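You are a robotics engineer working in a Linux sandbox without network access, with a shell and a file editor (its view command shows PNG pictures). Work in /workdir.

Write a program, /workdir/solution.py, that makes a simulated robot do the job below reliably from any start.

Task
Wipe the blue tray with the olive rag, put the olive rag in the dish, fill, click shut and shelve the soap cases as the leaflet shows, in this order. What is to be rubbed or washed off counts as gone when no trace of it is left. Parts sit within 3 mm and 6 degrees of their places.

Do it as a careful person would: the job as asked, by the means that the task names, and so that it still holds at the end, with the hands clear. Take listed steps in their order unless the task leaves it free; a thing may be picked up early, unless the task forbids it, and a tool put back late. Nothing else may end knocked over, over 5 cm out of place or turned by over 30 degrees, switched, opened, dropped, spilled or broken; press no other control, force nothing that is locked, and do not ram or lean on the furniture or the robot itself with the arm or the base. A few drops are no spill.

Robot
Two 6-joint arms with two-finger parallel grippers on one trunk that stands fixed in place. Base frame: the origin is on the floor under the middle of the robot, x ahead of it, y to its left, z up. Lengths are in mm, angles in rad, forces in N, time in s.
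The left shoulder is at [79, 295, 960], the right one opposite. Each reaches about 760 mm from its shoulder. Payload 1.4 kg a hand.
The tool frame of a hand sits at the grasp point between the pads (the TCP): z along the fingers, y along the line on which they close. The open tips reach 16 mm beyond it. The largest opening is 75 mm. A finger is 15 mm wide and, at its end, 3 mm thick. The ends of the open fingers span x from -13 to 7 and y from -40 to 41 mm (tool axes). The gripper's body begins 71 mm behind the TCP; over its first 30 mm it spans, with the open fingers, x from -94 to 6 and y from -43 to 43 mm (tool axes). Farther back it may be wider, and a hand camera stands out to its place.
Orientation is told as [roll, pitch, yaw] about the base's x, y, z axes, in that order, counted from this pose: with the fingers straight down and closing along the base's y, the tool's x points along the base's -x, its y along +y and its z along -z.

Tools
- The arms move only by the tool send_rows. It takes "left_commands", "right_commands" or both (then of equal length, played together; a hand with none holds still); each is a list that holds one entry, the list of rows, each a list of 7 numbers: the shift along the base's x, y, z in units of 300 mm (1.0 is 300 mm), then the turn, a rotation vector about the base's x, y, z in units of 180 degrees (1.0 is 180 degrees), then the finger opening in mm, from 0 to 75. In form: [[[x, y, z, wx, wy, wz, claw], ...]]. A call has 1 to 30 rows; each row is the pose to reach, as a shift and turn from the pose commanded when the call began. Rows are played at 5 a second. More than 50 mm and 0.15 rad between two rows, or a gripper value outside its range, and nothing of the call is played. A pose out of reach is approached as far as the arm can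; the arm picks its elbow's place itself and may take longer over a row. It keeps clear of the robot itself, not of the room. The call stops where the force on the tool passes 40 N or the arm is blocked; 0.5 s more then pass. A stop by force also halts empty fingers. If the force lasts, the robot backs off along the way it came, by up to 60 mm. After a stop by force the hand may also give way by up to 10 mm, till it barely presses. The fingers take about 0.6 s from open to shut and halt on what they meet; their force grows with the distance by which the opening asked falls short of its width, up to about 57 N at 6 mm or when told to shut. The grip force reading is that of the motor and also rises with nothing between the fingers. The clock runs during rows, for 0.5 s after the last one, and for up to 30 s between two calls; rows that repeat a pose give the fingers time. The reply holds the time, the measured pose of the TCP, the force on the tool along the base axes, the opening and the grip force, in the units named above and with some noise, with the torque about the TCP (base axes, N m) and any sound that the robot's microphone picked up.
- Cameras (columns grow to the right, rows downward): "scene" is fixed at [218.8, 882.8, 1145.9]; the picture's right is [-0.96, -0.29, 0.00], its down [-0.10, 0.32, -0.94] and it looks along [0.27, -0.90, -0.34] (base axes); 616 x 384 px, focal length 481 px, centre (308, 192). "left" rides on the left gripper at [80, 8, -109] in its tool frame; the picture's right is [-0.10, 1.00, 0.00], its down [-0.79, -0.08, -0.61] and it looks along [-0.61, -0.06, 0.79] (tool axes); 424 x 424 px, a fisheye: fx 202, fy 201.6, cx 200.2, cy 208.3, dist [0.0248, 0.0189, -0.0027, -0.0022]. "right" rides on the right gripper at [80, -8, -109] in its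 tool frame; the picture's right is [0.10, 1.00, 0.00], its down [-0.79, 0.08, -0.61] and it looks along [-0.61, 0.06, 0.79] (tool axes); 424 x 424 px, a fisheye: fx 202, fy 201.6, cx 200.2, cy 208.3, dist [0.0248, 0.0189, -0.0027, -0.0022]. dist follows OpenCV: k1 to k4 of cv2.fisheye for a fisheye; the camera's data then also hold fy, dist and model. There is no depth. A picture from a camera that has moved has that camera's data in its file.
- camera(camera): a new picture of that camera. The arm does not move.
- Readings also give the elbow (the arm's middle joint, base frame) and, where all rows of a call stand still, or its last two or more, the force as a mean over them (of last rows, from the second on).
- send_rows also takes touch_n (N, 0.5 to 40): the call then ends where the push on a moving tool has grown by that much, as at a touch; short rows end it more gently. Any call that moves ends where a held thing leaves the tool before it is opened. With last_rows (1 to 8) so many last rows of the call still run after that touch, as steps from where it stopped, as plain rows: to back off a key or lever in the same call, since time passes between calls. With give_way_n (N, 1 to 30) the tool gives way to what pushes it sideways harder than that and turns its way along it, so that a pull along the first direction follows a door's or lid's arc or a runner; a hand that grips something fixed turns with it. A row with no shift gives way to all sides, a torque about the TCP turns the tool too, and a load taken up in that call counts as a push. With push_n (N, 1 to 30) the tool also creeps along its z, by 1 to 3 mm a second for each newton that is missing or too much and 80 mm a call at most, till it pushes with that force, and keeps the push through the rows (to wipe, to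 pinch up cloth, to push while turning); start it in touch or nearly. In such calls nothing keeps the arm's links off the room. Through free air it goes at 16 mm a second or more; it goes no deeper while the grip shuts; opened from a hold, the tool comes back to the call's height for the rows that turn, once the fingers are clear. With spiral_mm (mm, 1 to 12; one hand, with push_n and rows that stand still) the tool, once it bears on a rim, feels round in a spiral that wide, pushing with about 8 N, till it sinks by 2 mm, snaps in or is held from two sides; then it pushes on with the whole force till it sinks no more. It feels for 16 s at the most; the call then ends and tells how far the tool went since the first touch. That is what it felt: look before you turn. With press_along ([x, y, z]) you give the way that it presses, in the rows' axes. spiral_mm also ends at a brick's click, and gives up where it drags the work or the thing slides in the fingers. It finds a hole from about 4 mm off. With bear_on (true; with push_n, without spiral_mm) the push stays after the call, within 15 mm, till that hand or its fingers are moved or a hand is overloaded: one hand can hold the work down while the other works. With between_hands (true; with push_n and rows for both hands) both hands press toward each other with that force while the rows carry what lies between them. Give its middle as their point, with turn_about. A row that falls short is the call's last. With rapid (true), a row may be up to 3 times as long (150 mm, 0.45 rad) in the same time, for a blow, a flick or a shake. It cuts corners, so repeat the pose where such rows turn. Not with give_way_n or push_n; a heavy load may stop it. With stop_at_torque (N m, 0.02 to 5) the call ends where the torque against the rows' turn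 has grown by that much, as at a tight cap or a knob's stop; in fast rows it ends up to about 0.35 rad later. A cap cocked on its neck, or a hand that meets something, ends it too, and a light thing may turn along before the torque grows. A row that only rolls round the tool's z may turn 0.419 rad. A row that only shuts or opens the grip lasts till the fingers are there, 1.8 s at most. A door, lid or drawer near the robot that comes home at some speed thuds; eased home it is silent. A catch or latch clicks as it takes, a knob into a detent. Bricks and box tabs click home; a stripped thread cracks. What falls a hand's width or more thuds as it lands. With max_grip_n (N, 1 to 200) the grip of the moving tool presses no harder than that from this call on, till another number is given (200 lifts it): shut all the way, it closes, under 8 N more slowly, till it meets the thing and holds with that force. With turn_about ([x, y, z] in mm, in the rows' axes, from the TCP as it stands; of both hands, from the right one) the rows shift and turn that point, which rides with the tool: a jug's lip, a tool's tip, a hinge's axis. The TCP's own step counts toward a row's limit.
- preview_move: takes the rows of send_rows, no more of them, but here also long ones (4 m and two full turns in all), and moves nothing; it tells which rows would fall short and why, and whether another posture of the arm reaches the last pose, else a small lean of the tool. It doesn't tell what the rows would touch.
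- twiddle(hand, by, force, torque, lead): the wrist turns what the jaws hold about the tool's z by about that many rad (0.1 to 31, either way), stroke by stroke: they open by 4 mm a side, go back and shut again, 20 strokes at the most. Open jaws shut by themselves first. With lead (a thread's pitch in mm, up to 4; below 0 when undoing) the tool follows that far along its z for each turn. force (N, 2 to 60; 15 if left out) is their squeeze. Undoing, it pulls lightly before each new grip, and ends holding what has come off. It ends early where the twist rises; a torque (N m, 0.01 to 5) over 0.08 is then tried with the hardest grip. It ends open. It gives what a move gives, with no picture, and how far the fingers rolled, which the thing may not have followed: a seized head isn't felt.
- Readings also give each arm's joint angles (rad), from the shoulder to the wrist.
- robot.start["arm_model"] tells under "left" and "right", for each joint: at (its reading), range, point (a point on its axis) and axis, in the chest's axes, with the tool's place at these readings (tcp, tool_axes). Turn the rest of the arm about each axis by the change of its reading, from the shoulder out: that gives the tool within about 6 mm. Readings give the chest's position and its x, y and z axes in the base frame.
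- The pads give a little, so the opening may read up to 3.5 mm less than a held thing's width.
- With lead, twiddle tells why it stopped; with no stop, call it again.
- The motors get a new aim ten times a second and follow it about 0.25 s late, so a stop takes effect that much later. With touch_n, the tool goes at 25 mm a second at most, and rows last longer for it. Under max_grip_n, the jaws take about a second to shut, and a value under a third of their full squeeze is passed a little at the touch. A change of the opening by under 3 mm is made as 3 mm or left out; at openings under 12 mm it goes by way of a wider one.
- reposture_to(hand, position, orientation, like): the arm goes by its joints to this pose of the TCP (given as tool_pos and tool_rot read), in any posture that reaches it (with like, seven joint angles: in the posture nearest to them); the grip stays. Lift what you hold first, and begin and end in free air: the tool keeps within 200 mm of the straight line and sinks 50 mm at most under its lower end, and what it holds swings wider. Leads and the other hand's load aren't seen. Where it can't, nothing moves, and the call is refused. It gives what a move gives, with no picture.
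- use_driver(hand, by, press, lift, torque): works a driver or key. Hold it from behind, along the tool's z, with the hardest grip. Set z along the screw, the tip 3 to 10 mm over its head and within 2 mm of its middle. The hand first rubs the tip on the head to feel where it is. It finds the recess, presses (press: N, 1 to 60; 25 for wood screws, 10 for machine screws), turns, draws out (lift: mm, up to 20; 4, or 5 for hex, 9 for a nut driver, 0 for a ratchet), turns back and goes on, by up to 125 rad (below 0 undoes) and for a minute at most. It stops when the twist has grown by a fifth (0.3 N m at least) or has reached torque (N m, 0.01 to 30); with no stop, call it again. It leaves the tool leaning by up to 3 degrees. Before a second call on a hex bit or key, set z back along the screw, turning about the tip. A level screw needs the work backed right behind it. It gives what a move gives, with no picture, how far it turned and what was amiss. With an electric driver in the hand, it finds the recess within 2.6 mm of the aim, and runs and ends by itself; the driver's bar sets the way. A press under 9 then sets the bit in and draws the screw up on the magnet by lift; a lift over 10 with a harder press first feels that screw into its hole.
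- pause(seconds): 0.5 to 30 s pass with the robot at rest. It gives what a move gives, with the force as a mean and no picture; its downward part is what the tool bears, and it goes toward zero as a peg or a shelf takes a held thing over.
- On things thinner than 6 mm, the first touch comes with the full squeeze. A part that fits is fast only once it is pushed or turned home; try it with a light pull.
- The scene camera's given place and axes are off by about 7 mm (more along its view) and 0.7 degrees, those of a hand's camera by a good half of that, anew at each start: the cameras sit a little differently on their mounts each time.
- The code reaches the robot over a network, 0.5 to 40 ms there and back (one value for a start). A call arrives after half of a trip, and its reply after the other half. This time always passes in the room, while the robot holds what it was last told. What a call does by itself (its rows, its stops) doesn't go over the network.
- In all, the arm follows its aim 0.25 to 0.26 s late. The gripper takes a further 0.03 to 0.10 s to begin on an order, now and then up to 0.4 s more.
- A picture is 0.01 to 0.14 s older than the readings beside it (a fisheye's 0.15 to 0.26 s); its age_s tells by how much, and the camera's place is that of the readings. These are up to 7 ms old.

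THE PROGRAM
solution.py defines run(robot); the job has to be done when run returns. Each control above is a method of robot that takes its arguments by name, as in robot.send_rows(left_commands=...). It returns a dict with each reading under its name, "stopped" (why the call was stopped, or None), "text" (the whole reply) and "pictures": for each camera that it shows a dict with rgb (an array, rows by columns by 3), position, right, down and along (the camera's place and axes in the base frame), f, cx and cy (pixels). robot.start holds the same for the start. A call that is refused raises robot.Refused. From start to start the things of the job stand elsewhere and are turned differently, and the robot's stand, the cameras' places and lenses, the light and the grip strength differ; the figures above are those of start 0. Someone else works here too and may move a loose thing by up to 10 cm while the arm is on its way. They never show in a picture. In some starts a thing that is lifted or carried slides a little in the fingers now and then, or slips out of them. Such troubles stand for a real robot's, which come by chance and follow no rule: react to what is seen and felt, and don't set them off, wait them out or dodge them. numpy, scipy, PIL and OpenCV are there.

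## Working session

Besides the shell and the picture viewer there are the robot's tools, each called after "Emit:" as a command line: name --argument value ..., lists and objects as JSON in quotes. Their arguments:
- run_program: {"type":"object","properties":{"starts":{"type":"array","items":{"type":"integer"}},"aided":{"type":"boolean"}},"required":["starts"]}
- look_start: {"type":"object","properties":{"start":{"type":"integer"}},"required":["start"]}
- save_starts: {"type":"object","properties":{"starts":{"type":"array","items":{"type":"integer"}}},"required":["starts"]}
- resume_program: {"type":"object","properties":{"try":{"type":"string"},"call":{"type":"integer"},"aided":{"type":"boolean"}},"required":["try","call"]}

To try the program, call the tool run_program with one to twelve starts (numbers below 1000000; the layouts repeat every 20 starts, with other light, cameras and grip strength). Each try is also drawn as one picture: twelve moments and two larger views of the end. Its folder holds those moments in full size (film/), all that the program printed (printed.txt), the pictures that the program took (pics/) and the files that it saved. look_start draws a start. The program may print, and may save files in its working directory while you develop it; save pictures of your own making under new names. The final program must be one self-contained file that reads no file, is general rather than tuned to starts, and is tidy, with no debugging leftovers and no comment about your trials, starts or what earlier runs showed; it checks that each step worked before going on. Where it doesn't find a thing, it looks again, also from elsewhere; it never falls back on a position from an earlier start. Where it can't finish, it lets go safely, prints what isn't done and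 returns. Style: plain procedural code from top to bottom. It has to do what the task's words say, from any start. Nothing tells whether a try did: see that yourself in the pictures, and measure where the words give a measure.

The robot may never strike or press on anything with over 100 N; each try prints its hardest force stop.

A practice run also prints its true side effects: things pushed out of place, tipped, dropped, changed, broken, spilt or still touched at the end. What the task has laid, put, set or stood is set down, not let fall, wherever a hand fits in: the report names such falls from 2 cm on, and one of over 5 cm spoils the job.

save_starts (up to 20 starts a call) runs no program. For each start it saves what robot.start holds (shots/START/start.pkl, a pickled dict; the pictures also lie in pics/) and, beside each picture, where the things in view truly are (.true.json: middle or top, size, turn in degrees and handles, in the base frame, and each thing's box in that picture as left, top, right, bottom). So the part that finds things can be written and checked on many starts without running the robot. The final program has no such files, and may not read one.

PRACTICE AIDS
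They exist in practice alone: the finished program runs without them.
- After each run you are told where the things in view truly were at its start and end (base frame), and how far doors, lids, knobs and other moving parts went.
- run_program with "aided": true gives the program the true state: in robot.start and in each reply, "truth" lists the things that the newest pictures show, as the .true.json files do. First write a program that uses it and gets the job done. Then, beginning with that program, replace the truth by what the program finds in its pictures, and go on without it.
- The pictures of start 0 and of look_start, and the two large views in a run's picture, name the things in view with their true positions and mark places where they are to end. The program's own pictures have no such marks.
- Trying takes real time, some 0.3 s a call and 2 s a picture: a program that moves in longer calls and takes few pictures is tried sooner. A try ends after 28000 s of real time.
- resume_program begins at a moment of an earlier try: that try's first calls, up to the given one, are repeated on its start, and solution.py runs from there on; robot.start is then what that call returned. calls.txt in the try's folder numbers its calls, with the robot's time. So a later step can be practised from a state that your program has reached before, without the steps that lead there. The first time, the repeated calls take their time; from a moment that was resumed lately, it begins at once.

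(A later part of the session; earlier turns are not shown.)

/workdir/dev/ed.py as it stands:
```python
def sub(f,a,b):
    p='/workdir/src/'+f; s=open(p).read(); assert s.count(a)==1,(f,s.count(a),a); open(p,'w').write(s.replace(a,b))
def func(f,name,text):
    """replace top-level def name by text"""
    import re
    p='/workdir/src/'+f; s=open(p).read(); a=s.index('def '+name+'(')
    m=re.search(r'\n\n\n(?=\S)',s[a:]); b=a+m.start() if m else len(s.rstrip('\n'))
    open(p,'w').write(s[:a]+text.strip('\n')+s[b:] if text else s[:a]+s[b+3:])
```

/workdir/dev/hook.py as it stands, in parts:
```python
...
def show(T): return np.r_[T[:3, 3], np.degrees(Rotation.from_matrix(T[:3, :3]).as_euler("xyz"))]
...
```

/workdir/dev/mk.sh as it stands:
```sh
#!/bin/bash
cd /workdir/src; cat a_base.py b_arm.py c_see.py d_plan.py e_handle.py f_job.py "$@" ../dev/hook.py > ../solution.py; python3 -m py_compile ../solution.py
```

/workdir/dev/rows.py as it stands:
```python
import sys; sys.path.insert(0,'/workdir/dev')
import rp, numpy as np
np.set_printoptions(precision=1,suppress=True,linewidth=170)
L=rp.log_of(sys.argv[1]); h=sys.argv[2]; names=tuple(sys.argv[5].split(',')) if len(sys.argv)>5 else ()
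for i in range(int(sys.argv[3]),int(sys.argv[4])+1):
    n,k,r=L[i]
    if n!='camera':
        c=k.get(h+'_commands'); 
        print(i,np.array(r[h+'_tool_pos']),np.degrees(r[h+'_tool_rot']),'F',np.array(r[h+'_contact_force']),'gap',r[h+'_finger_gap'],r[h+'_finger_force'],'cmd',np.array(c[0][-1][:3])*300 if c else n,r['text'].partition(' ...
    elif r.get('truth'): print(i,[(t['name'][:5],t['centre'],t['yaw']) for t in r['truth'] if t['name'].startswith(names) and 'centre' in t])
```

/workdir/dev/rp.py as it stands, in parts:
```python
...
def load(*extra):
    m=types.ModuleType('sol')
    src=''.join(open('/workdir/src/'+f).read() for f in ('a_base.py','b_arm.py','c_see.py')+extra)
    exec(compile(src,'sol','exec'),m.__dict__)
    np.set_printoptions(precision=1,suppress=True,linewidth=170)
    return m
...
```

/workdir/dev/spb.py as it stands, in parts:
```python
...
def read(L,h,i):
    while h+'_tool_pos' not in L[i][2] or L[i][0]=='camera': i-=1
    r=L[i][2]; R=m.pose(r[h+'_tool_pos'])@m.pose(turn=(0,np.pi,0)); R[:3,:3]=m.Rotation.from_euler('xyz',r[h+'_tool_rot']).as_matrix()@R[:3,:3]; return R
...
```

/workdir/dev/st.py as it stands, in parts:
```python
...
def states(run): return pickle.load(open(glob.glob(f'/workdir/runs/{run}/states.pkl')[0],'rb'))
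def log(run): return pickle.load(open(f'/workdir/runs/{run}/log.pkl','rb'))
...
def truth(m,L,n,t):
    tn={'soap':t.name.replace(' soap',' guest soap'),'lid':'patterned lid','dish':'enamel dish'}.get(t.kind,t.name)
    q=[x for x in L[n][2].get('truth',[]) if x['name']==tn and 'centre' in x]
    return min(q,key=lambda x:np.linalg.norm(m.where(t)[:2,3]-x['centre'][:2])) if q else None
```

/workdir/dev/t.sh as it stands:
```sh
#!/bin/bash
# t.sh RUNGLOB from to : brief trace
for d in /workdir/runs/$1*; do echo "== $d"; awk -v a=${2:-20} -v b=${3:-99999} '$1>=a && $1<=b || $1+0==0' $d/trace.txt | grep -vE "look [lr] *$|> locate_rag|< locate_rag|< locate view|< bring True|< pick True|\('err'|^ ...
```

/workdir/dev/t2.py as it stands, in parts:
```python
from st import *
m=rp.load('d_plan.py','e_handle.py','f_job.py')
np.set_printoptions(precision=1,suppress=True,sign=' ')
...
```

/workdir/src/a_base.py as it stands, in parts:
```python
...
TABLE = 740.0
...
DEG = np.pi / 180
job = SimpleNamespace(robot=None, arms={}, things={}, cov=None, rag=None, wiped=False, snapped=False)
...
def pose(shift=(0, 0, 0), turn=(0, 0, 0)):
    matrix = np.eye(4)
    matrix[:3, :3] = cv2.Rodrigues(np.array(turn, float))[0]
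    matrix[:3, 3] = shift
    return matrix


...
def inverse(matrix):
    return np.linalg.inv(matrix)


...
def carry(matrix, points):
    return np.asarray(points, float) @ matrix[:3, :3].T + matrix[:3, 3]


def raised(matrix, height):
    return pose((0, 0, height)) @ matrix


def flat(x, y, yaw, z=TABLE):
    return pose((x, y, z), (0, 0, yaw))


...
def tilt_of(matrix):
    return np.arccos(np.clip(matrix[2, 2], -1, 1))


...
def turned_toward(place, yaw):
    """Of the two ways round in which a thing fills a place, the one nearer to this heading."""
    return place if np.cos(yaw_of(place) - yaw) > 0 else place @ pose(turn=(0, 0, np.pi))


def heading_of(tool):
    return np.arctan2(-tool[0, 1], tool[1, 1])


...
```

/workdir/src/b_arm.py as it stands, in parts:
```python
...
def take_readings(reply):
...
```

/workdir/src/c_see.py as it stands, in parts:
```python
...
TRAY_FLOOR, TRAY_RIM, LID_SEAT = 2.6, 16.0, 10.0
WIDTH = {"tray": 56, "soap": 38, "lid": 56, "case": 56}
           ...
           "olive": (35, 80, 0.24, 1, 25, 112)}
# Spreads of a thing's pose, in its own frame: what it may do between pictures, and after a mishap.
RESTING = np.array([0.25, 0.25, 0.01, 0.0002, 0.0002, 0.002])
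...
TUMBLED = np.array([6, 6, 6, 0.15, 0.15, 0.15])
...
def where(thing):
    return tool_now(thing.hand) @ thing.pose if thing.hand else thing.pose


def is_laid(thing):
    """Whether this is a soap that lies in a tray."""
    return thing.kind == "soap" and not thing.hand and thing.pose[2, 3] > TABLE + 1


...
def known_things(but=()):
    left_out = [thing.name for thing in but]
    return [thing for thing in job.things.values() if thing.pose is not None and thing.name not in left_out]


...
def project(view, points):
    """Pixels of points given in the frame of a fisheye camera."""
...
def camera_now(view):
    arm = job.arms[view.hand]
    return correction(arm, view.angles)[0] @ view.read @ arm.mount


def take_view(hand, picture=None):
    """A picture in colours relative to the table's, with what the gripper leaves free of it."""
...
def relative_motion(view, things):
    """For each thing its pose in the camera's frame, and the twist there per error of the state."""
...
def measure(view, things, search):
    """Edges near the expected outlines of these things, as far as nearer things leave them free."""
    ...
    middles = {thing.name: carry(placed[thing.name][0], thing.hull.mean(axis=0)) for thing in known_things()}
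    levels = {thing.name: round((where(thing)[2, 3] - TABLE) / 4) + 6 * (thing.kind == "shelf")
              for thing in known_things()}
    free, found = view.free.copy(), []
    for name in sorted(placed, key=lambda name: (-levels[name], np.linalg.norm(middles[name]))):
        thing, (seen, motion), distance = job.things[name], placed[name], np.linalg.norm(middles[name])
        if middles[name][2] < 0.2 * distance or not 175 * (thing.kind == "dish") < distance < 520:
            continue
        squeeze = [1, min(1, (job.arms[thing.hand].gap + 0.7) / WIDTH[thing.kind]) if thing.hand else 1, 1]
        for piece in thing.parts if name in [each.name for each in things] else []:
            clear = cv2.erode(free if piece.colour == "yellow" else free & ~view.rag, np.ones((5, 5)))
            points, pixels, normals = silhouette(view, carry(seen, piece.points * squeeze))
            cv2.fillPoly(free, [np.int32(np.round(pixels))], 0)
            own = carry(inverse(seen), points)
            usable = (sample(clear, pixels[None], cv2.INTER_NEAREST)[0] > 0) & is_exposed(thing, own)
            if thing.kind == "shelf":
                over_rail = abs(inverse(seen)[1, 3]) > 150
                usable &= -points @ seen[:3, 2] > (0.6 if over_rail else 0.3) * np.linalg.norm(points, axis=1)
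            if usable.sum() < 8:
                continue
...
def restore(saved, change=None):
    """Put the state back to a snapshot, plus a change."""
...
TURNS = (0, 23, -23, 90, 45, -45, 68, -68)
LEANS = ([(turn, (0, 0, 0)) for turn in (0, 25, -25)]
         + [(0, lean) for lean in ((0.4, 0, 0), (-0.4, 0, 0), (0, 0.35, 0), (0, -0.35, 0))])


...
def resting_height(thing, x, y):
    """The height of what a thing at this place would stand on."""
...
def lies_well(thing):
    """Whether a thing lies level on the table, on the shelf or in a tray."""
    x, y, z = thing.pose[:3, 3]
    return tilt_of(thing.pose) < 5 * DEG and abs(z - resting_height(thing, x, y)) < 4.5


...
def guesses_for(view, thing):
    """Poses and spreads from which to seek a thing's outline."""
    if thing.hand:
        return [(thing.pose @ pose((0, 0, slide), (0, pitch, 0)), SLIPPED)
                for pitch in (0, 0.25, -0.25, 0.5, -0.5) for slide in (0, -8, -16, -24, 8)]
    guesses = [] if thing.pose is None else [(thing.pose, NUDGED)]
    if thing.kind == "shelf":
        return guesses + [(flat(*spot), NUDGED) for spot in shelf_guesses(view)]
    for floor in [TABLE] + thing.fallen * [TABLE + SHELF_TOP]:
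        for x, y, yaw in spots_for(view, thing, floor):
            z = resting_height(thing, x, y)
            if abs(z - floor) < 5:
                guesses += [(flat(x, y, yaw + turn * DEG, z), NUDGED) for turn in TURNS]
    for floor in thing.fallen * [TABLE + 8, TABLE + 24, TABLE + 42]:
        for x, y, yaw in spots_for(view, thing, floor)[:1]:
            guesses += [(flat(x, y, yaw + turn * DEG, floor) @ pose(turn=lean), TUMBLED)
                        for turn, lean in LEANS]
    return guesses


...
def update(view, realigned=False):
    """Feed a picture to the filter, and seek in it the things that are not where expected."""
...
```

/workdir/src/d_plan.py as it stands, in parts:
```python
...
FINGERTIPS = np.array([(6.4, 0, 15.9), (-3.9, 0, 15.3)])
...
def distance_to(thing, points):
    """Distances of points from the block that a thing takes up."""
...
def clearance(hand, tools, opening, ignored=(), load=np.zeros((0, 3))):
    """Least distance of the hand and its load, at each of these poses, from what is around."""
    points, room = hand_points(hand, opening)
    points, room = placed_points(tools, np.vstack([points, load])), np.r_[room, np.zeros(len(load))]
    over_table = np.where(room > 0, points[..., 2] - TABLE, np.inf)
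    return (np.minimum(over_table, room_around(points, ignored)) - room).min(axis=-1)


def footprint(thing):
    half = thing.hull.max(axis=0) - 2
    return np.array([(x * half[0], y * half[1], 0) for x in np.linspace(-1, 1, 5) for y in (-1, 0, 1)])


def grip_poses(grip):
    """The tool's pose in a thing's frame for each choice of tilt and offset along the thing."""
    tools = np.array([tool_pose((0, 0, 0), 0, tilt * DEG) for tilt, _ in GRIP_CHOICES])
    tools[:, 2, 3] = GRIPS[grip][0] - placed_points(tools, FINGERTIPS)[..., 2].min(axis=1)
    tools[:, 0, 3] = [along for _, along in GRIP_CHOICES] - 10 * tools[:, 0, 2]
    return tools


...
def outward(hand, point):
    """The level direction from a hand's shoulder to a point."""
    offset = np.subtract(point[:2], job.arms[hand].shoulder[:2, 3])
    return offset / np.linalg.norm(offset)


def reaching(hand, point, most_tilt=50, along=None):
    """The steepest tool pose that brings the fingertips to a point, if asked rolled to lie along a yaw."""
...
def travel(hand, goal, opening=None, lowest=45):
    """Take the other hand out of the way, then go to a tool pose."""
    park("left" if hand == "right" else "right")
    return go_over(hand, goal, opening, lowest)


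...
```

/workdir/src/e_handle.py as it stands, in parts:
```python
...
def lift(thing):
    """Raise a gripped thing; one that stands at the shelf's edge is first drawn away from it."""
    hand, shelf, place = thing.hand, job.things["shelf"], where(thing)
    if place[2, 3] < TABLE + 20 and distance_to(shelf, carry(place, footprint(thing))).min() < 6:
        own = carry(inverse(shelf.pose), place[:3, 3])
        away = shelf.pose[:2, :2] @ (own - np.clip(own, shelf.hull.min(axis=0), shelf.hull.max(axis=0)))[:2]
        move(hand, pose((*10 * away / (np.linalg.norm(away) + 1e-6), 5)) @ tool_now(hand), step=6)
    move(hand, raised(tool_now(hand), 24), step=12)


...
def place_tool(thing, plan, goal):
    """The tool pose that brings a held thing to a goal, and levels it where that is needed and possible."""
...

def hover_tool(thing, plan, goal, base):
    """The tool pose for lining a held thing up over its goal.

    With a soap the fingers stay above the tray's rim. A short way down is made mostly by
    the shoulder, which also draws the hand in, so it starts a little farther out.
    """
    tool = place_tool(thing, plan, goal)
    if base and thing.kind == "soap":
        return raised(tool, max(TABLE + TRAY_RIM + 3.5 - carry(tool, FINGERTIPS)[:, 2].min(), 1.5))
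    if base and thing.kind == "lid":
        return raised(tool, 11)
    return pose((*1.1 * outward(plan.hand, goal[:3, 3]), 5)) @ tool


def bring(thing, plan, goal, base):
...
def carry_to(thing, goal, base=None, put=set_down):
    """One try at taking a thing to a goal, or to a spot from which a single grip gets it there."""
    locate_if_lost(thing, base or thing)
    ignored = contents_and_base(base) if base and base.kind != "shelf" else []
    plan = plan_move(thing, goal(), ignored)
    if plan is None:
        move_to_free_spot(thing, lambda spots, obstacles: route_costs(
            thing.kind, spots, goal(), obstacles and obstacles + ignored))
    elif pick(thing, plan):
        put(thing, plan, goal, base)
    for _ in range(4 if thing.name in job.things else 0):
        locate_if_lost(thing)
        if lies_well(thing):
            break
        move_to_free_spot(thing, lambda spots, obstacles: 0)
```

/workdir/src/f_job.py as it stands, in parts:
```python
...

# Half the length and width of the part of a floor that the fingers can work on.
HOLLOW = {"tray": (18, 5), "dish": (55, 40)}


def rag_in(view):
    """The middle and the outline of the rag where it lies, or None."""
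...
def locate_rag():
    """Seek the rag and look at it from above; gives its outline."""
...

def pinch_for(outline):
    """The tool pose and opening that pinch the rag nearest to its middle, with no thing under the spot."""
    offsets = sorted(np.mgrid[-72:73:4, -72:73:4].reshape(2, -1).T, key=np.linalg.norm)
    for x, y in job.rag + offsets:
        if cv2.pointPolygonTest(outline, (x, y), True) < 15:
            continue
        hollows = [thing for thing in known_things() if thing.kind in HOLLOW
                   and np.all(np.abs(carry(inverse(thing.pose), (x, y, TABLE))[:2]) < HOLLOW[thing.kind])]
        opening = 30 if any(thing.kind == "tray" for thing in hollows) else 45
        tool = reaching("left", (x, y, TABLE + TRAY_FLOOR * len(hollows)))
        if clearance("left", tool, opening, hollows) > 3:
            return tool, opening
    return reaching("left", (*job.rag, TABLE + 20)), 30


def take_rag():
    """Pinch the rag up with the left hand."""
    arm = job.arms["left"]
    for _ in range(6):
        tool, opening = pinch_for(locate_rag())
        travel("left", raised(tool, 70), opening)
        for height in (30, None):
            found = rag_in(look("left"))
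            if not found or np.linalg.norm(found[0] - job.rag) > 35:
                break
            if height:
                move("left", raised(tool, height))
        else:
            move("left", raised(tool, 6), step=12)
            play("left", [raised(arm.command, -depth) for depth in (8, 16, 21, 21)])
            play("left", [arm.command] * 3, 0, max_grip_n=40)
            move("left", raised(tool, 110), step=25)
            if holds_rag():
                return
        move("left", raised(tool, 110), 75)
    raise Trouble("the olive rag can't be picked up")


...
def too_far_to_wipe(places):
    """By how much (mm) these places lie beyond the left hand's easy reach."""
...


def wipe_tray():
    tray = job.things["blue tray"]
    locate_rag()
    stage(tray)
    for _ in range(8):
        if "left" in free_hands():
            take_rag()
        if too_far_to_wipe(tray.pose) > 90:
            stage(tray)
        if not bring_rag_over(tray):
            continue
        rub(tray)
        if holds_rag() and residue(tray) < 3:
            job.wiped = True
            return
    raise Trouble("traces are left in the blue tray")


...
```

```bash
cd /workdir/dev; cat > t3.py <<'E'
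"""replay held sequences with a model variant: true - est of the held thing vs its tray"""
from st import *
np.set_printoptions(precision=1,suppress=True,sign=' ')
def variant(a=None,b=None):
    import types
    m=types.ModuleType('sol'); src=''.join(open('/workdir/src/'+f).read() for f in ('a_base.py','b_arm.py','c_see.py','d_plan.py'))
    if a: assert a in src; src=src.replace(a,b)
    exec(src,m.__dict__); return m
kind=sys.argv[1]
V=[variant(),variant('if thing.hand else 1, 1]','if 0 else 1, 1]')]
R=[]
for run in sys.argv[2:]:
    run=run.split('/')[-1]; L=log(run); S=states(run); i=0
    while i<len(S):
        h=[n for n,(T,hd,k) in S[i][4].items() if hd and k==kind]
        if not h: i+=1; continue
        j=i
        while j+1<len(S) and S[j+1][4].get(h[0],(0,0))[1]: j+=1
        s=S[j]; trays=[n for n,v in s[4].items() if v[2]=='tray' and np.linalg.norm((v[0]-s[4][h[0]][0])[:2,3])<4]
        if trays and j-i>=3:
            out=[]
            for m in V:
                v=restore(m,L,S[i]); m.update(v)
                for k in range(S[i][0]+1,s[0]+1):
                    n,kw,r=L[k]
                    if n=='camera': m.update(m.take_view(kw['camera'],r['pictures'][kw['camera']]))
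                    else: m.take_readings(r)
                t,so=m.job.things[trays[0]],m.job.things[h[0]]; a,b=truth(m,L,s[0],t),truth(m,L,s[0],so)
                if not(a and b): break
                P=m.inverse(m.turned_toward(t.pose,m.heading_of(s[3])))
                out.append(P[:3,:3]@np.subtract(b['centre'],a['centre'])-(m.carry(P@m.where(so),(0,0,10.5 if kind=='soap' else 12))-[0,0,8]))
            if out: R.append(out); print(run[-2:],s[0],h[0][:3],f'{np.degrees(np.pi-m.tilt_of(s[3])):3.0f}','gap',m.job.arms[s[1]].gap,*out)
        i=j+1
print(np.median(R,0),np.std(R,0))
E
python3 t3.py soap ../runs/022_start{26,31,39} ../runs/021_start{7,8,10,13}; python3 t3.py lid ../runs/022_start{31,39} ../runs/021_start{7,8,10,13}
```

```text
26 193 whi  20 gap 37.2 [ 3.   0.3 -0.1] [ 2.7  0.3  0. ]
26 304 yel  15 gap 37.5 [ 2.   0.7  0.4] [ 2.   0.7  0.4]
26 413 pur  35 gap 37.2 [-0.  -0.5 -0.2] [-0.2 -0.5 -0.1]
26 454 pur  10 gap 37.2 [ 2.2 -0.8 -1. ] [ 2.  -0.8 -0.9]
31 183 whi  21 gap 37.2 [ 0.7 -0.3 -0.6] [ 0.5 -0.3 -0.4]
31 253 yel  10 gap 37.7 [ 1.4  0.2  0.1] [ 1.4  0.2  0.1]
31 356 pur  20 gap 37.6 [ 0.5  0.7 -0.2] [ 0.5  0.7 -0.2]
31 396 pur  10 gap 37.3 [ 1.7  0.1 -0.2] [ 1.7  0.1 -0.2]
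31 610 yel  10 gap 37.4 [ 1.7  0.4 -0. ] [ 1.7  0.4 -0. ]
39 156 whi  11 gap 37.7 [ 1.9  0.8  0.1] [ 1.9  0.8  0.1]
39 200 whi  10 gap 37.2 [ 2.4 -0.7 -0.9] [ 2.2 -0.7 -0.7]
39 239 yel  25 gap 37.4 [-0.1 -0.4  0.5] [-0.1 -0.4  0.5]
39 277 yel  10 gap 37.5 [ 1.   0.5  0.6] [ 1.   0.5  0.6]
39 349 pur  30 gap 37.2 [ 0.7 -0.  -0.1] [ 0.5 -0.1 -0. ]
39 419 pur  10 gap 37.5 [ 2.3 -1.1 -0.4] [ 2.3 -1.1 -0.4]
t7 128 whi  10 gap 37.6 [ 1.1 -0.7  0.1] [ 1.1 -0.7  0.1]
t7 177 whi   9 gap 37.4 [ 0.9 -0.3 -0.5] [ 0.9 -0.3 -0.5]
t7 257 yel  11 gap 37.6 [ 0.8  1.   0.2] [ 0.8  1.   0.2]
t7 372 pur  31 gap 37.2 [ 0.9 -0.  -0.1] [ 0.6 -0.   0.1]
t8 149 whi  15 gap 37.4 [ 2.2  0.  -0. ] [ 2.2  0.  -0. ]
t8 192 whi  10 gap 37.4 [ 2.4  0.5 -0. ] [ 2.4  0.5 -0. ]
t8 258 yel  15 gap 37.4 [ 0.3 -0.6 -0.2] [ 0.3 -0.6 -0.2]
t8 296 yel  10 gap 37.4 [ 1.  -0.2 -0.2] [ 1.  -0.2 -0.2]
t8 375 pur  35 gap 37.4 [-0.3  0.6 -0.4] [-0.3  0.6 -0.4]
t8 413 pur  10 gap 37.4 [ 1.1 -0.1 -0.7] [ 1.1 -0.1 -0.7]
10 131 whi  25 gap 37.4 [ 0.5  0.5  0.1] [ 0.5  0.5  0.1]
10 209 yel  10 gap 37.4 [ 0.4 -0.2 -0. ] [ 0.4 -0.2 -0. ]
10 291 pur  30 gap 37.4 [ 0.8  0.1 -0.2] [ 0.8  0.1 -0.2]
13 130 whi  10 gap 37.6 [ 2.2  0.2 -0.1] [ 2.2  0.2 -0.1]
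13 209 yel  10 gap 37.6 [ 0.9  0.3  0.2] [ 0.9  0.3  0.2]
13 260 yel  10 gap 37.3 [ 0.8 -1.1  0.5] [ 0.8 -1.1  0.5]
13 349 pur  25 gap 37.6 [ 0.2  0.6 -0.1] [ 0.2  0.6 -0.1]
[[ 1.   0.1 -0.1]
 [ 1.   0.1 -0. ]] [[ 0.8  0.6  0.4]
 [ 0.8  0.6  0.3]]
31 452 lid  15 gap 55.6 [ 0.1 -0.6 -0.8] [ 0.  -0.6 -0.8]
31 700 lid   9 gap 55.2 [ 0.1  1.1 -0.1] [-0.   1.   0.1]
31 792 lid  20 gap 55.6 [-0.6  0.3 -0.6] [-0.6  0.3 -0.5]
39 467 lid  10 gap 55.6 [-0.3 -0.6 -0.7] [-0.3 -0.6 -0.7]
39 597 lid  25 gap 55.4 [ 0.5 -0.7 -0.7] [ 0.4 -0.7 -0.7]
39 654 lid  10 gap 55.6 [-0.2 -0.3 -0.1] [-0.2 -0.3 -0.1]
t7 428 lid  10 gap 55.4 [-0.   0.2 -0.6] [-0.1  0.2 -0.5]
t7 514 lid   9 gap 55.4 [ 1.4  2.3  0.2] [ 1.4  2.3  0.2]
t7 577 lid  10 gap 55.4 [ 0.1  0.6 -0.8] [ 0.1  0.6 -0.8]
t8 463 lid   9 gap 55.8 [ 1.  -0.5 -0.1] [ 1.  -0.5 -0.1]
t8 572 lid  16 gap 55.4 [-0.1  1.2 -0.1] [-0.1  1.2 -0.1]
t8 634 lid  36 gap 55.8 [-0.6 -2.7 -0.2] [-0.7 -2.6 -0.2]
10 346 lid  10 gap 55.8 [-0.3 -1.7 -0.7] [-0.2 -1.7 -0.7]
10 409 lid  10 gap 55.8 [ 0.8  0.7 -0. ] [ 0.8  0.7  0. ]
10 466 lid  24 gap 55.8 [ 2.   1.8  0.3] [ 2.   1.8  0.3]
13 402 lid  10 gap 55.4 [ 2.4  1.  -0.2] [ 2.4  1.  -0.1]
13 457 lid  10 gap 55.4 [ 0.3  1.7 -0.2] [ 0.2  1.6 -0.2]
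13 529 lid  24 gap 55.4 [-0.6  0.2 -0.4] [-0.5  0.4  0.3]
[[ 0.1  0.2 -0.2]
 [ 0.   0.3 -0.2]] [[ 0.8  1.2  0.3]
 [ 0.8  1.2  0.4]]
```

```bash
cd /workdir/dev; cat > t4.py <<'E'
from st import *
import cv2
m=rp.load('d_plan.py')
ims=[]
for run,calls,name in (('022_start26',(433,442,454),'purple soap'),('022_start39',(176,186,200),'white soap')):
    L=log(run); S={s[0]:s for s in states(run)}
    for n in calls:
        v=restore(m,L,S[n]); m.update(v); t=m.job.things[name]; ts=m.known_things(); pl=m.relative_motion(v,ts)
        c=m.project(v,m.carry(pl[name][0],[0,0,10])); s=5; half=60
        M=np.array([[s,0,half*s-s*c[0]],[0,s,half*s-s*c[1]]])
        im=cv2.warpAffine(v.lens['rgb'][...,::-1].copy(),M,(2*half*s,2*half*s),flags=cv2.INTER_CUBIC)
        for e in m.measure(v,ts,False):
            u=m.project(v,m.carry(pl[e.thing.name][0],e.own))
            for a,b in zip(u,e.targets):
                cv2.circle(im,tuple(np.int32(np.round(M@[*a,1]))),2,(0,255,255),-1); cv2.circle(im,tuple(np.int32(np.round(M@[*b,1]))),1,(0,0,255),-1)
        ims.append(im)
cv2.imwrite('/workdir/view/s.png',np.vstack([np.hstack(ims[:3]),np.hstack(ims[3:])]))
E
python3 t4.py
```

```text
(no output)
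```

View /workdir/view/s.png

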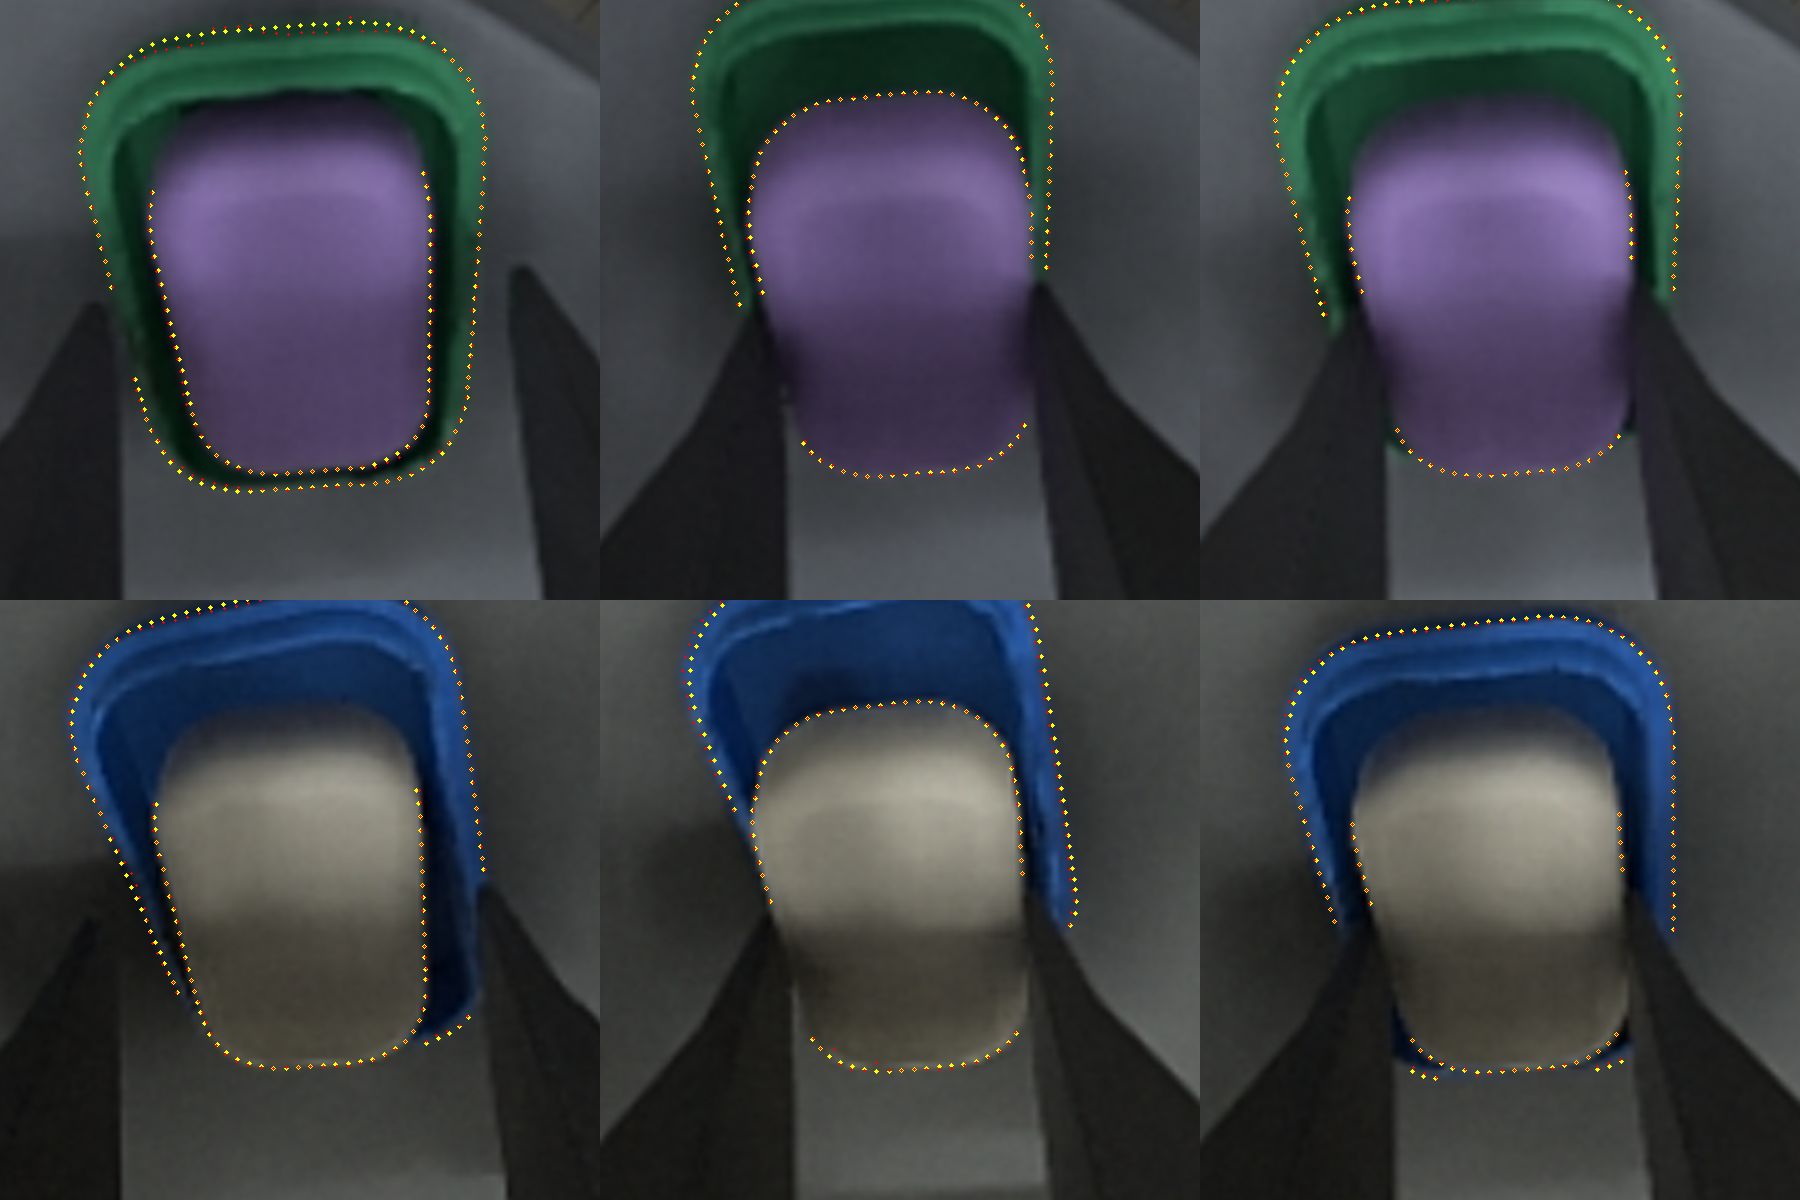

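```bash
cd /workdir; python3 - <<'E'
import sys; sys.path.insert(0,'dev')
from ed import *
sub('c_see.py','''        squeeze = [1, min(1, (job.arms[thing.hand].gap + 0.7) / WIDTH[thing.kind]) if thing.hand else 1, 1]
''','')
sub('c_see.py','piece.points * squeeze','piece.points')
sub('c_see.py','''LEANS = ([(turn, (0, 0, 0)) for turn in (0, 25, -25)]
         + [(0, lean) for lean in ((0.4, 0, 0), (-0.4, 0, 0), (0, 0.35, 0), (0, -0.35, 0))])
''','''LEANS = ([(turn, (0, 0, 0)) for turn in TURNS]
         + [(turn, lean) for turn in TURNS[:3] for lean in ((0.4, 0, 0), (-0.4, 0, 0), (0, 0.35, 0), (0, -0.35, 0))])
''')
sub('c_see.py','''            guesses += [(flat(x, y, yaw + turn * DEG, floor) @ pose(turn=lean), TUMBLED)
                        for turn, lean in LEANS]
''','''            if np.linalg.norm(camera_now(view)[:3, 3] - (x, y, floor)) < 300:
                guesses += [(flat(x, y, yaw + turn * DEG, floor) @ pose(turn=lean), TUMBLED) for turn, lean in LEANS]
''')
sub('d_plan.py','''def grip_poses(grip):''','''def lies_free(thing):
    """Whether a thing lies level, and neither on nor under a thing that it doesn't belong with."""
    others = [other for other in known_things(but=[thing])
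              if other.kind != "shelf" and not (other.hand or other.lost or is_laid(other) or is_laid(thing))]
    core = carry(thing.pose, 0.7 * footprint(thing))
    return lies_well(thing) and all(distance_to(other, core).min() > 0 for other in others)


def grip_poses(grip):''')
sub('e_handle.py','''        if lies_well(thing):
            break
''','''        if lies_free(thing):
            break
''')
func('e_handle.py','hover_tool','''
def hover_tool(thing, plan, goal, base):
    """The tool pose for lining a held thing up over its goal."""
    tool = place_tool(thing, plan, goal)
    if base and thing.kind == "soap":
        # The fingers stay above the tray's rim. From steep ones a soap lands a little long.
        ahead = np.clip(6.5 * (np.pi - tilt_of(tool)) - 2.4, -1.3, 0.6)
        height = max(TABLE + TRAY_RIM + 3.5 - carry(tool, FINGERTIPS)[:, 2].min(), 1.5)
        return pose((ahead * np.cos(plan.end), ahead * np.sin(plan.end), height)) @ tool
    if base and thing.kind == "lid":
        return raised(tool, 11)
    # A short way down is made mostly by the shoulder, which also draws the hand in.
    return pose((*1.1 * outward(plan.hand, goal[:3, 3]), 5)) @ tool
''')
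sub('f_job.py','''# Half the length and width of the part of a floor that the fingers can work on.
HOLLOW = {"tray": (18, 5), "dish": (55, 40)}
''','''# Half the length and width of the part of the dish's floor that the fingers can work on, and its height.
DISH_FLOOR = np.array([55, 40, 3])
''')
func('f_job.py','pinch_for','''
def pinch_for(outline):
    """The tool pose that pinches the rag near its middle, but away from any thing under it."""
    dish, choices = job.things["dish"], []
    for x, y in job.rag + np.mgrid[-84:85:6, -84:85:6].reshape(2, -1).T:
        in_dish = np.all(np.abs(carry(inverse(dish.pose), (x, y, TABLE))) < DISH_FLOOR)
        tool = reaching("left", (x, y, resting_height(dish, x, y) + DISH_FLOOR[2] * in_dish))
        room = clearance("left", raised(tool, 12), 45, [dish] if in_dish else [])
        margin = cv2.pointPolygonTest(outline, (x, y), True)
        choices.append((np.linalg.norm(job.rag - (x, y)) + 15 * max(12 - room, 0) + 20 * max(18 - margin, 0), tool))
    return min(choices, key=lambda choice: choice[0])[1]
''')
sub('f_job.py','''        tool, opening = pinch_for(locate_rag())
        travel("left", raised(tool, 70), opening)
''','''        tool = pinch_for(locate_rag())
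        travel("left", raised(tool, 70), 45)
''')
sub('f_job.py','''        if too_far_to_wipe(tray.pose) > 90:
''','''        if too_far_to_wipe(tray.pose) > 90 or gap_to_shelf(tray) < 3:
''')
sub('e_handle.py','''    if place[2, 3] < TABLE + 20 and distance_to(shelf, carry(place, footprint(thing))).min() < 6:
''','''    if place[2, 3] < TABLE + 20 and gap_to_shelf(thing) < 6:
''')
sub('d_plan.py','''def lies_free(thing):''','''def gap_to_shelf(thing):
    return distance_to(job.things["shelf"], carry(where(thing), footprint(thing))).min()


def lies_free(thing):''')
E
cd dev; cat > t1.py <<'E'
from st import *
import time
m=rp.load('d_plan.py','e_handle.py','f_job.py')
L=log('022_start26'); S={s[0]:s for s in states('022_start26')}
v=restore(m,L,S[536]); t0=time.time(); m.update(v); t=m.job.things['lid 1']; print(rp.show(t.pose),v.shares.get(t.name),m.lies_free(t),time.time()-t0, [(x.name,m.lies_free(x)) for x in m.known_things()])
L=log('022_start22'); S={s[0]:s for s in states('022_start22')}
for n in (47,67):
    v=restore(m,L,S[n]); m.update(v); m.job.rag,o=m.rag_in(v); t0=time.time(); T=m.pinch_for(o); print(m.job.rag,rp.show(T),m.clearance('left',T,45),time.time()-t0)
E
python3 t1.py
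```

```text
[396.5 -96.7 752.6  -0.    6.5 -42. ] 1.0 False 1.9298861026763916 [('shelf', True), ('dish', True), ('blue tray', False), ('white soap', True), ('lid 1', np.False_), ('pink tray', True), ('yellow soap', True), ('lid 2', True), ('green tray', True), ('purple soap', True), ('lid 3', True)]
[442.5 357.1] [ 442.5  357.1  756.  -180.     0.  -171.5] 56.547451051631604 0.6934196949005127
[428.6 189. ] [458.6 177.  756.  180.    0.  162.9] 14.890084650737943 0.6925699710845947
```

```bash
cd /workdir; sed -i "s/t\['yaw'\])/t.get('yaw'))/" dev/rows.py; cat > dev/c.sh <<'E'
#!/bin/bash
# compact chaos digest
for r in "$@"; do echo "== $r"; /workdir/dev/t.sh $r 0 9000 | grep -E "CHAOS|REPLY|> click|> drag|> move_to_free|_offset [0-9]\.|put_aside|< lid_gap|< residue|< pick False|follow|realign|Trace|Error|< rag_lies" | grep -v "heard: snap" | sed 's/  */ /g; s/REPLY send_rows//; s/\[[-0-9. ]*\]$//; s/soap_offset/so/; s/shelf_offset/sh/; s/move_to_free_spot/free/; s/[<>] //; s/CHAOS drop [a-z]*/DROP/; s/stopped in row [0-9]* //' | cut -c1-60 | tr '\n' ';' | cut -c1-2200; echo; done
E
chmod +x dev/c.sh; dev/mk.sh ../dev/chaos.py
```

```text
(no output)
```

Emit:
run_program --starts '[22,26,21,23,24,25]' --aided true

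```text
start 22: the program ran to its end; ended at 1932 s after 1233 calls; force stops 0; side effects: none; picture: runs/023_start22/film.png
truly, at the start (base frame, mm): olive rag middle [440.0, 357.0, 745.0], its own corners [[508.0, 432.0, 742.0], [497.0, 285.0, 745.0], [464.0, 280.0, 741.0], [493.0, 422.0, 756.0]], 54% lying open; blue tray middle [415.0, -54.0, 748.0], turned -85.0 degrees; dish top [642.0, 324.0, 744.0], turned -75.0 degrees; white guest soap middle [512.0, -326.0, 750.0], turned -62.0 degrees; pink tray middle [432.0, 107.0, 748.0], turned -103.0 degrees; yellow guest soap middle [603.0, -386.0, 750.0], turned -119.0 degrees; green tray middle [394.0, 195.0, 748.0], turned -94.0 degrees; purple guest soap middle [712.0, -242.0, 750.0], turned -111.0 degrees; patterned lid middle [536.0, -226.0, 752.0], turned -107.0 degrees; patterned lid middle [412.0, -191.0, 752.0], turned -102.0 degrees; patterned lid middle [401.0, -355.0, 752.0], turned -110.0 degrees
truly, at the end (base frame, mm): olive rag middle [630.0, 334.0, 755.0], its own corners [[712.0, 351.0, 757.0], [687.0, 293.0, 752.0], [663.0, 286.0, 752.0], [685.0, 376.0, 760.0]], 41% lying open; blue tray middle [474.0, -134.0, 748.0], turned -70.0 degrees; dish top [642.0, 324.0, 744.0], turned -75.0 degrees; white guest soap middle [477.0, -137.0, 753.0], turned -70.0 degrees; pink tray middle [401.0, 68.0, 748.0], turned -83.0 degrees; yellow guest soap middle [399.0, 68.0, 753.0], turned -81.0 degrees; green tray middle [385.0, 155.0, 748.0], turned -74.0 degrees; purple guest soap middle [384.0, 156.0, 753.0], turned -76.0 degrees; patterned lid middle [536.0, -226.0, 752.0], turned -107.0 degrees; patterned lid middle [468.0, -118.0, 763.0], turned -66.0 degrees; patterned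 lid middle [401.0, -355.0, 752.0], turned -110.0 degrees; enamel dish middle [642.0, 324.0, 754.0], turned -75.0 degrees
Stopped: the soap doesn't lie in the middle of the blue tray. Not done: click the blue case shut; click the pink case shut; click the green case shut; shelve the blue case; shelve the pink case; shelve the green case; check the result.

start 26: the program ran to its end; ended at 1014 s after 842 calls; force stops 0; side effects: none; picture: runs/023_start26/film.png
truly, at the start (base frame, mm): olive rag middle [482.0, 317.0, 745.0], its own corners [[556.0, 386.0, 742.0], [533.0, 240.0, 745.0], [499.0, 238.0, 741.0], [541.0, 376.0, 756.0]], 54% lying open; blue tray middle [472.0, -85.0, 748.0], turned -65.0 degrees; dish top [643.0, 232.0, 744.0], turned -89.0 degrees; white guest soap middle [598.0, -428.0, 750.0], turned -98.0 degrees; pink tray middle [444.0, 50.0, 748.0], turned -72.0 degrees; yellow guest soap middle [490.0, -389.0, 750.0], turned -140.0 degrees; green tray middle [451.0, 187.0, 748.0], turned -80.0 degrees; purple guest soap middle [673.0, -324.0, 750.0], turned -81.0 degrees; patterned lid middle [460.0, -188.0, 752.0], turned -74.0 degrees; patterned lid middle [427.0, -283.0, 752.0], turned -93.0 degrees; patterned lid middle [372.0, -376.0, 752.0], turned -86.0 degrees; enamel dish middle [643.0, 232.0, 754.0], turned -89.0 degrees
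truly, at the end (base frame, mm): olive rag middle [642.0, 230.0, 752.0], its own corners [[723.0, 275.0, 752.0], [686.0, 158.0, 748.0], [658.0, 161.0, 746.0], [705.0, 277.0, 756.0]], 49% lying open; blue tray middle [616.0, 35.0, 784.0], turned -96.0 degrees; dish top [643.0, 232.0, 744.0], turned -89.0 degrees; pink tray middle [604.0, -70.0, 784.0], turned -95.0 degrees; green tray middle [595.0, -174.0, 784.0], turned -95.0 degrees; patterned lid middle [616.0, 35.0, 798.0], turned -96.0 degrees; patterned lid middle [604.0, -70.0, 798.0], turned -95.0 degrees; patterned lid middle [595.0, -174.0, 798.0], turned -95.0 degrees; enamel dish middle [643.0, 232.0, 754.0], turned -89.0 degrees
The job is done.

start 21: the program ran to its end; ended at 1043 s after 740 calls; force stops 0; side effects: none; picture: runs/023_start21/film.png
truly, at the start (base frame, mm): olive rag middle [423.0, 409.0, 745.0], its own corners [[487.0, 488.0, 742.0], [485.0, 340.0, 745.0], [452.0, 333.0, 741.0], [473.0, 476.0, 756.0]], 54% lying open; blue tray middle [454.0, 15.0, 748.0], turned -78.0 degrees; dish top [633.0, 404.0, 744.0], turned -101.0 degrees; white guest soap middle [558.0, -254.0, 750.0], turned -71.0 degrees; pink tray middle [460.0, 157.0, 748.0], turned -95.0 degrees; yellow guest soap middle [634.0, -328.0, 750.0], turned -116.0 degrees; green tray middle [399.0, 266.0, 748.0], turned -93.0 degrees; purple guest soap middle [678.0, -238.0, 750.0], turned -55.0 degrees; patterned lid middle [452.0, -78.0, 752.0], turned -79.0 degrees; patterned lid middle [411.0, -198.0, 752.0], turned -100.0 degrees; patterned lid middle [483.0, -358.0, 752.0], turned -99.0 degrees
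truly, at the end (base frame, mm): olive rag middle [634.0, 393.0, 753.0], its own corners [[718.0, 429.0, 747.0], [646.0, 375.0, 748.0], [665.0, 394.0, 747.0], [697.0, 436.0, 756.0]], 33% lying open; blue tray middle [463.0, 18.0, 748.0], turned -81.0 degrees; dish top [633.0, 404.0, 744.0], turned -101.0 degrees; white guest soap middle [463.0, 22.0, 753.0], turned -81.0 degrees; pink tray middle [384.0, 83.0, 748.0], turned -76.0 degrees; yellow guest soap middle [384.0, 82.0, 753.0], turned -77.0 degrees; green tray middle [386.0, 194.0, 748.0], turned -46.0 degrees; purple guest soap middle [386.0, 193.0, 753.0], turned -42.0 degrees; patterned lid middle [461.0, 33.0, 762.0], turned -81.0 degrees; patterned lid middle [411.0, -198.0, 752.0], turned -100.0 degrees; patterned lid middle [483.0, -358.0, 752.0], turned -99.0 degrees; enamel dish middle [633.0, 404.0, 754.0], turned -101.0 degrees
Stopped: the white soap can't be found. Not done: click the blue case shut; click the pink case shut; click the green case shut; shelve the blue case; shelve the pink case; shelve the green case; check the result.

start 23: the program ran to its end; ended at 1106 s after 939 calls; force stops 0; side effects: none; picture: runs/023_start23/film.png
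truly, at the start (base frame, mm): olive rag middle [372.0, 436.0, 745.0], its own corners [[430.0, 518.0, 742.0], [437.0, 370.0, 745.0], [405.0, 362.0, 741.0], [417.0, 506.0, 756.0]], 54% lying open; blue tray middle [394.0, 49.0, 748.0], turned -100.0 degrees; dish top [635.0, 442.0, 744.0], turned -79.0 degrees; white guest soap middle [650.0, -244.0, 750.0], turned -103.0 degrees; pink tray middle [427.0, 161.0, 748.0], turned -86.0 degrees; yellow guest soap middle [537.0, -211.0, 750.0], turned -95.0 degrees; green tray middle [435.0, 313.0, 748.0], turned -66.0 degrees; patterned lid middle [419.0, -46.0, 752.0], turned -85.0 degrees; patterned lid middle [399.0, -150.0, 752.0], turned -60.0 degrees; patterned lid middle [415.0, -247.0, 752.0], turned -81.0 degrees; enamel dish middle [635.0, 442.0, 754.0], turned -79.0 degrees
truly, at the end (base frame, mm): olive rag middle [636.0, 446.0, 751.0], its own corners [[707.0, 513.0, 746.0], [696.0, 386.0, 749.0], [664.0, 379.0, 750.0], [693.0, 502.0, 758.0]], 50% lying open; blue tray middle [561.0, 186.0, 784.0], turned -83.0 degrees; dish top [641.0, 444.0, 744.0], turned -77.0 degrees; pink tray middle [571.0, 83.0, 784.0], turned -84.0 degrees; green tray middle [584.0, -23.0, 784.0], turned -83.0 degrees; patterned lid middle [561.0, 186.0, 798.0], turned -83.0 degrees; patterned lid middle [571.0, 83.0, 798.0], turned -84.0 degrees; patterned lid middle [584.0, -23.0, 798.0], turned -84.0 degrees; enamel dish middle [641.0, 444.0, 754.0], turned -77.0 degrees
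The job is done.

start 24: the program ran to its end; ended at 2210 s after 1563 calls; force stops 0; side effects: none; picture: runs/023_start24/film.png
truly, at the start (base frame, mm): olive rag middle [397.0, 425.0, 745.0], its own corners [[455.0, 508.0, 742.0], [463.0, 360.0, 745.0], [431.0, 352.0, 741.0], [442.0, 496.0, 756.0]], 54% lying open; blue tray middle [459.0, 45.0, 748.0], turned -107.0 degrees; dish top [638.0, 438.0, 744.0], turned -78.0 degrees; white guest soap middle [647.0, -280.0, 750.0], turned -53.0 degrees; pink tray middle [462.0, 163.0, 748.0], turned -93.0 degrees; yellow guest soap middle [475.0, -342.0, 750.0], turned -103.0 degrees; green tray middle [387.0, 310.0, 748.0], turned -78.0 degrees; purple guest soap middle [558.0, -207.0, 750.0], turned -51.0 degrees; patterned lid middle [425.0, -85.0, 752.0], turned -62.0 degrees; patterned lid middle [427.0, -182.0, 752.0], turned -82.0 degrees; patterned lid middle [430.0, -266.0, 752.0], turned -93.0 degrees
truly, at the end (base frame, mm): olive rag middle [599.0, 420.0, 763.0], its own corners [[657.0, 493.0, 749.0], [657.0, 370.0, 749.0], [627.0, 357.0, 745.0], [638.0, 481.0, 753.0]], 39% lying open; blue tray middle [433.0, 96.0, 748.0], turned -30.0 degrees; dish top [638.0, 438.0, 744.0], turned -78.0 degrees; pink tray middle [479.0, 391.0, 748.0], turned -135.0 degrees; green tray middle [416.0, -57.0, 748.0], turned 76.0 degrees; purple guest soap middle [416.0, -56.0, 753.0], turned 76.0 degrees; patterned lid middle [433.0, 96.0, 762.0], turned -30.0 degrees; patterned lid middle [479.0, 391.0, 762.0], turned -134.0 degrees; patterned lid middle [469.0, -173.0, 752.0], turned 37.0 degrees; enamel dish middle [638.0, 438.0, 754.0], turned -78.0 degrees
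Stopped: the lid 3 can't be found. Not done: click the green case shut; shelve the blue case; shelve the pink case; shelve the green case; check the result.

start 25: the program ran to its end; ended at 352 s after 234 calls; force stops 0; side effects: none; picture: runs/023_start25/film.png
truly, at the start (base frame, mm): olive rag middle [471.0, 307.0, 745.0], its own corners [[546.0, 374.0, 742.0], [521.0, 228.0, 745.0], [487.0, 227.0, 741.0], [531.0, 365.0, 756.0]], 54% lying open; blue tray middle [468.0, -78.0, 748.0], turned -127.0 degrees; dish top [689.0, 274.0, 744.0], turned -109.0 degrees; white guest soap middle [509.0, -308.0, 750.0], turned -93.0 degrees; pink tray middle [474.0, 30.0, 748.0], turned -87.0 degrees; yellow guest soap middle [582.0, -417.0, 750.0], turned -119.0 degrees; green tray middle [429.0, 175.0, 748.0], turned -69.0 degrees; purple guest soap middle [677.0, -375.0, 750.0], turned -67.0 degrees; patterned lid middle [394.0, -182.0, 752.0], turned -116.0 degrees; patterned lid middle [483.0, -399.0, 752.0], turned -91.0 degrees; patterned lid middle [474.0, -480.0, 752.0], turned -98.0 degrees
truly, at the end (base frame, mm): olive rag middle [703.0, 251.0, 765.0], its own corners [[768.0, 255.0, 746.0], [743.0, 257.0, 797.0], [725.0, 254.0, 782.0], [763.0, 247.0, 749.0]], 24% lying open; blue tray middle [466.0, -78.0, 748.0], turned -127.0 degrees; dish top [689.0, 274.0, 744.0], turned -109.0 degrees; white guest soap middle [433.0, -205.0, 759.0], turned 11.0 degrees; pink tray middle [474.0, 30.0, 748.0], turned -87.0 degrees; yellow guest soap middle [582.0, -417.0, 750.0], turned -119.0 degrees; green tray middle [429.0, 176.0, 748.0], turned -69.0 degrees; purple guest soap middle [677.0, -375.0, 750.0], turned -67.0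 degrees; patterned lid middle [354.0, -215.0, 752.0], turned -149.0 degrees; patterned lid middle [483.0, -399.0, 752.0], turned -91.0 degrees; patterned lid middle [474.0, -480.0, 752.0], turned -98.0 degrees
Stopped: no hand gets at the white soap. Not done: fill the blue case; fill the pink case; fill the green case; click the blue case shut; click the pink case shut; click the green case shut; shelve the blue case; shelve the pink case; shelve the green case; check the result.
```

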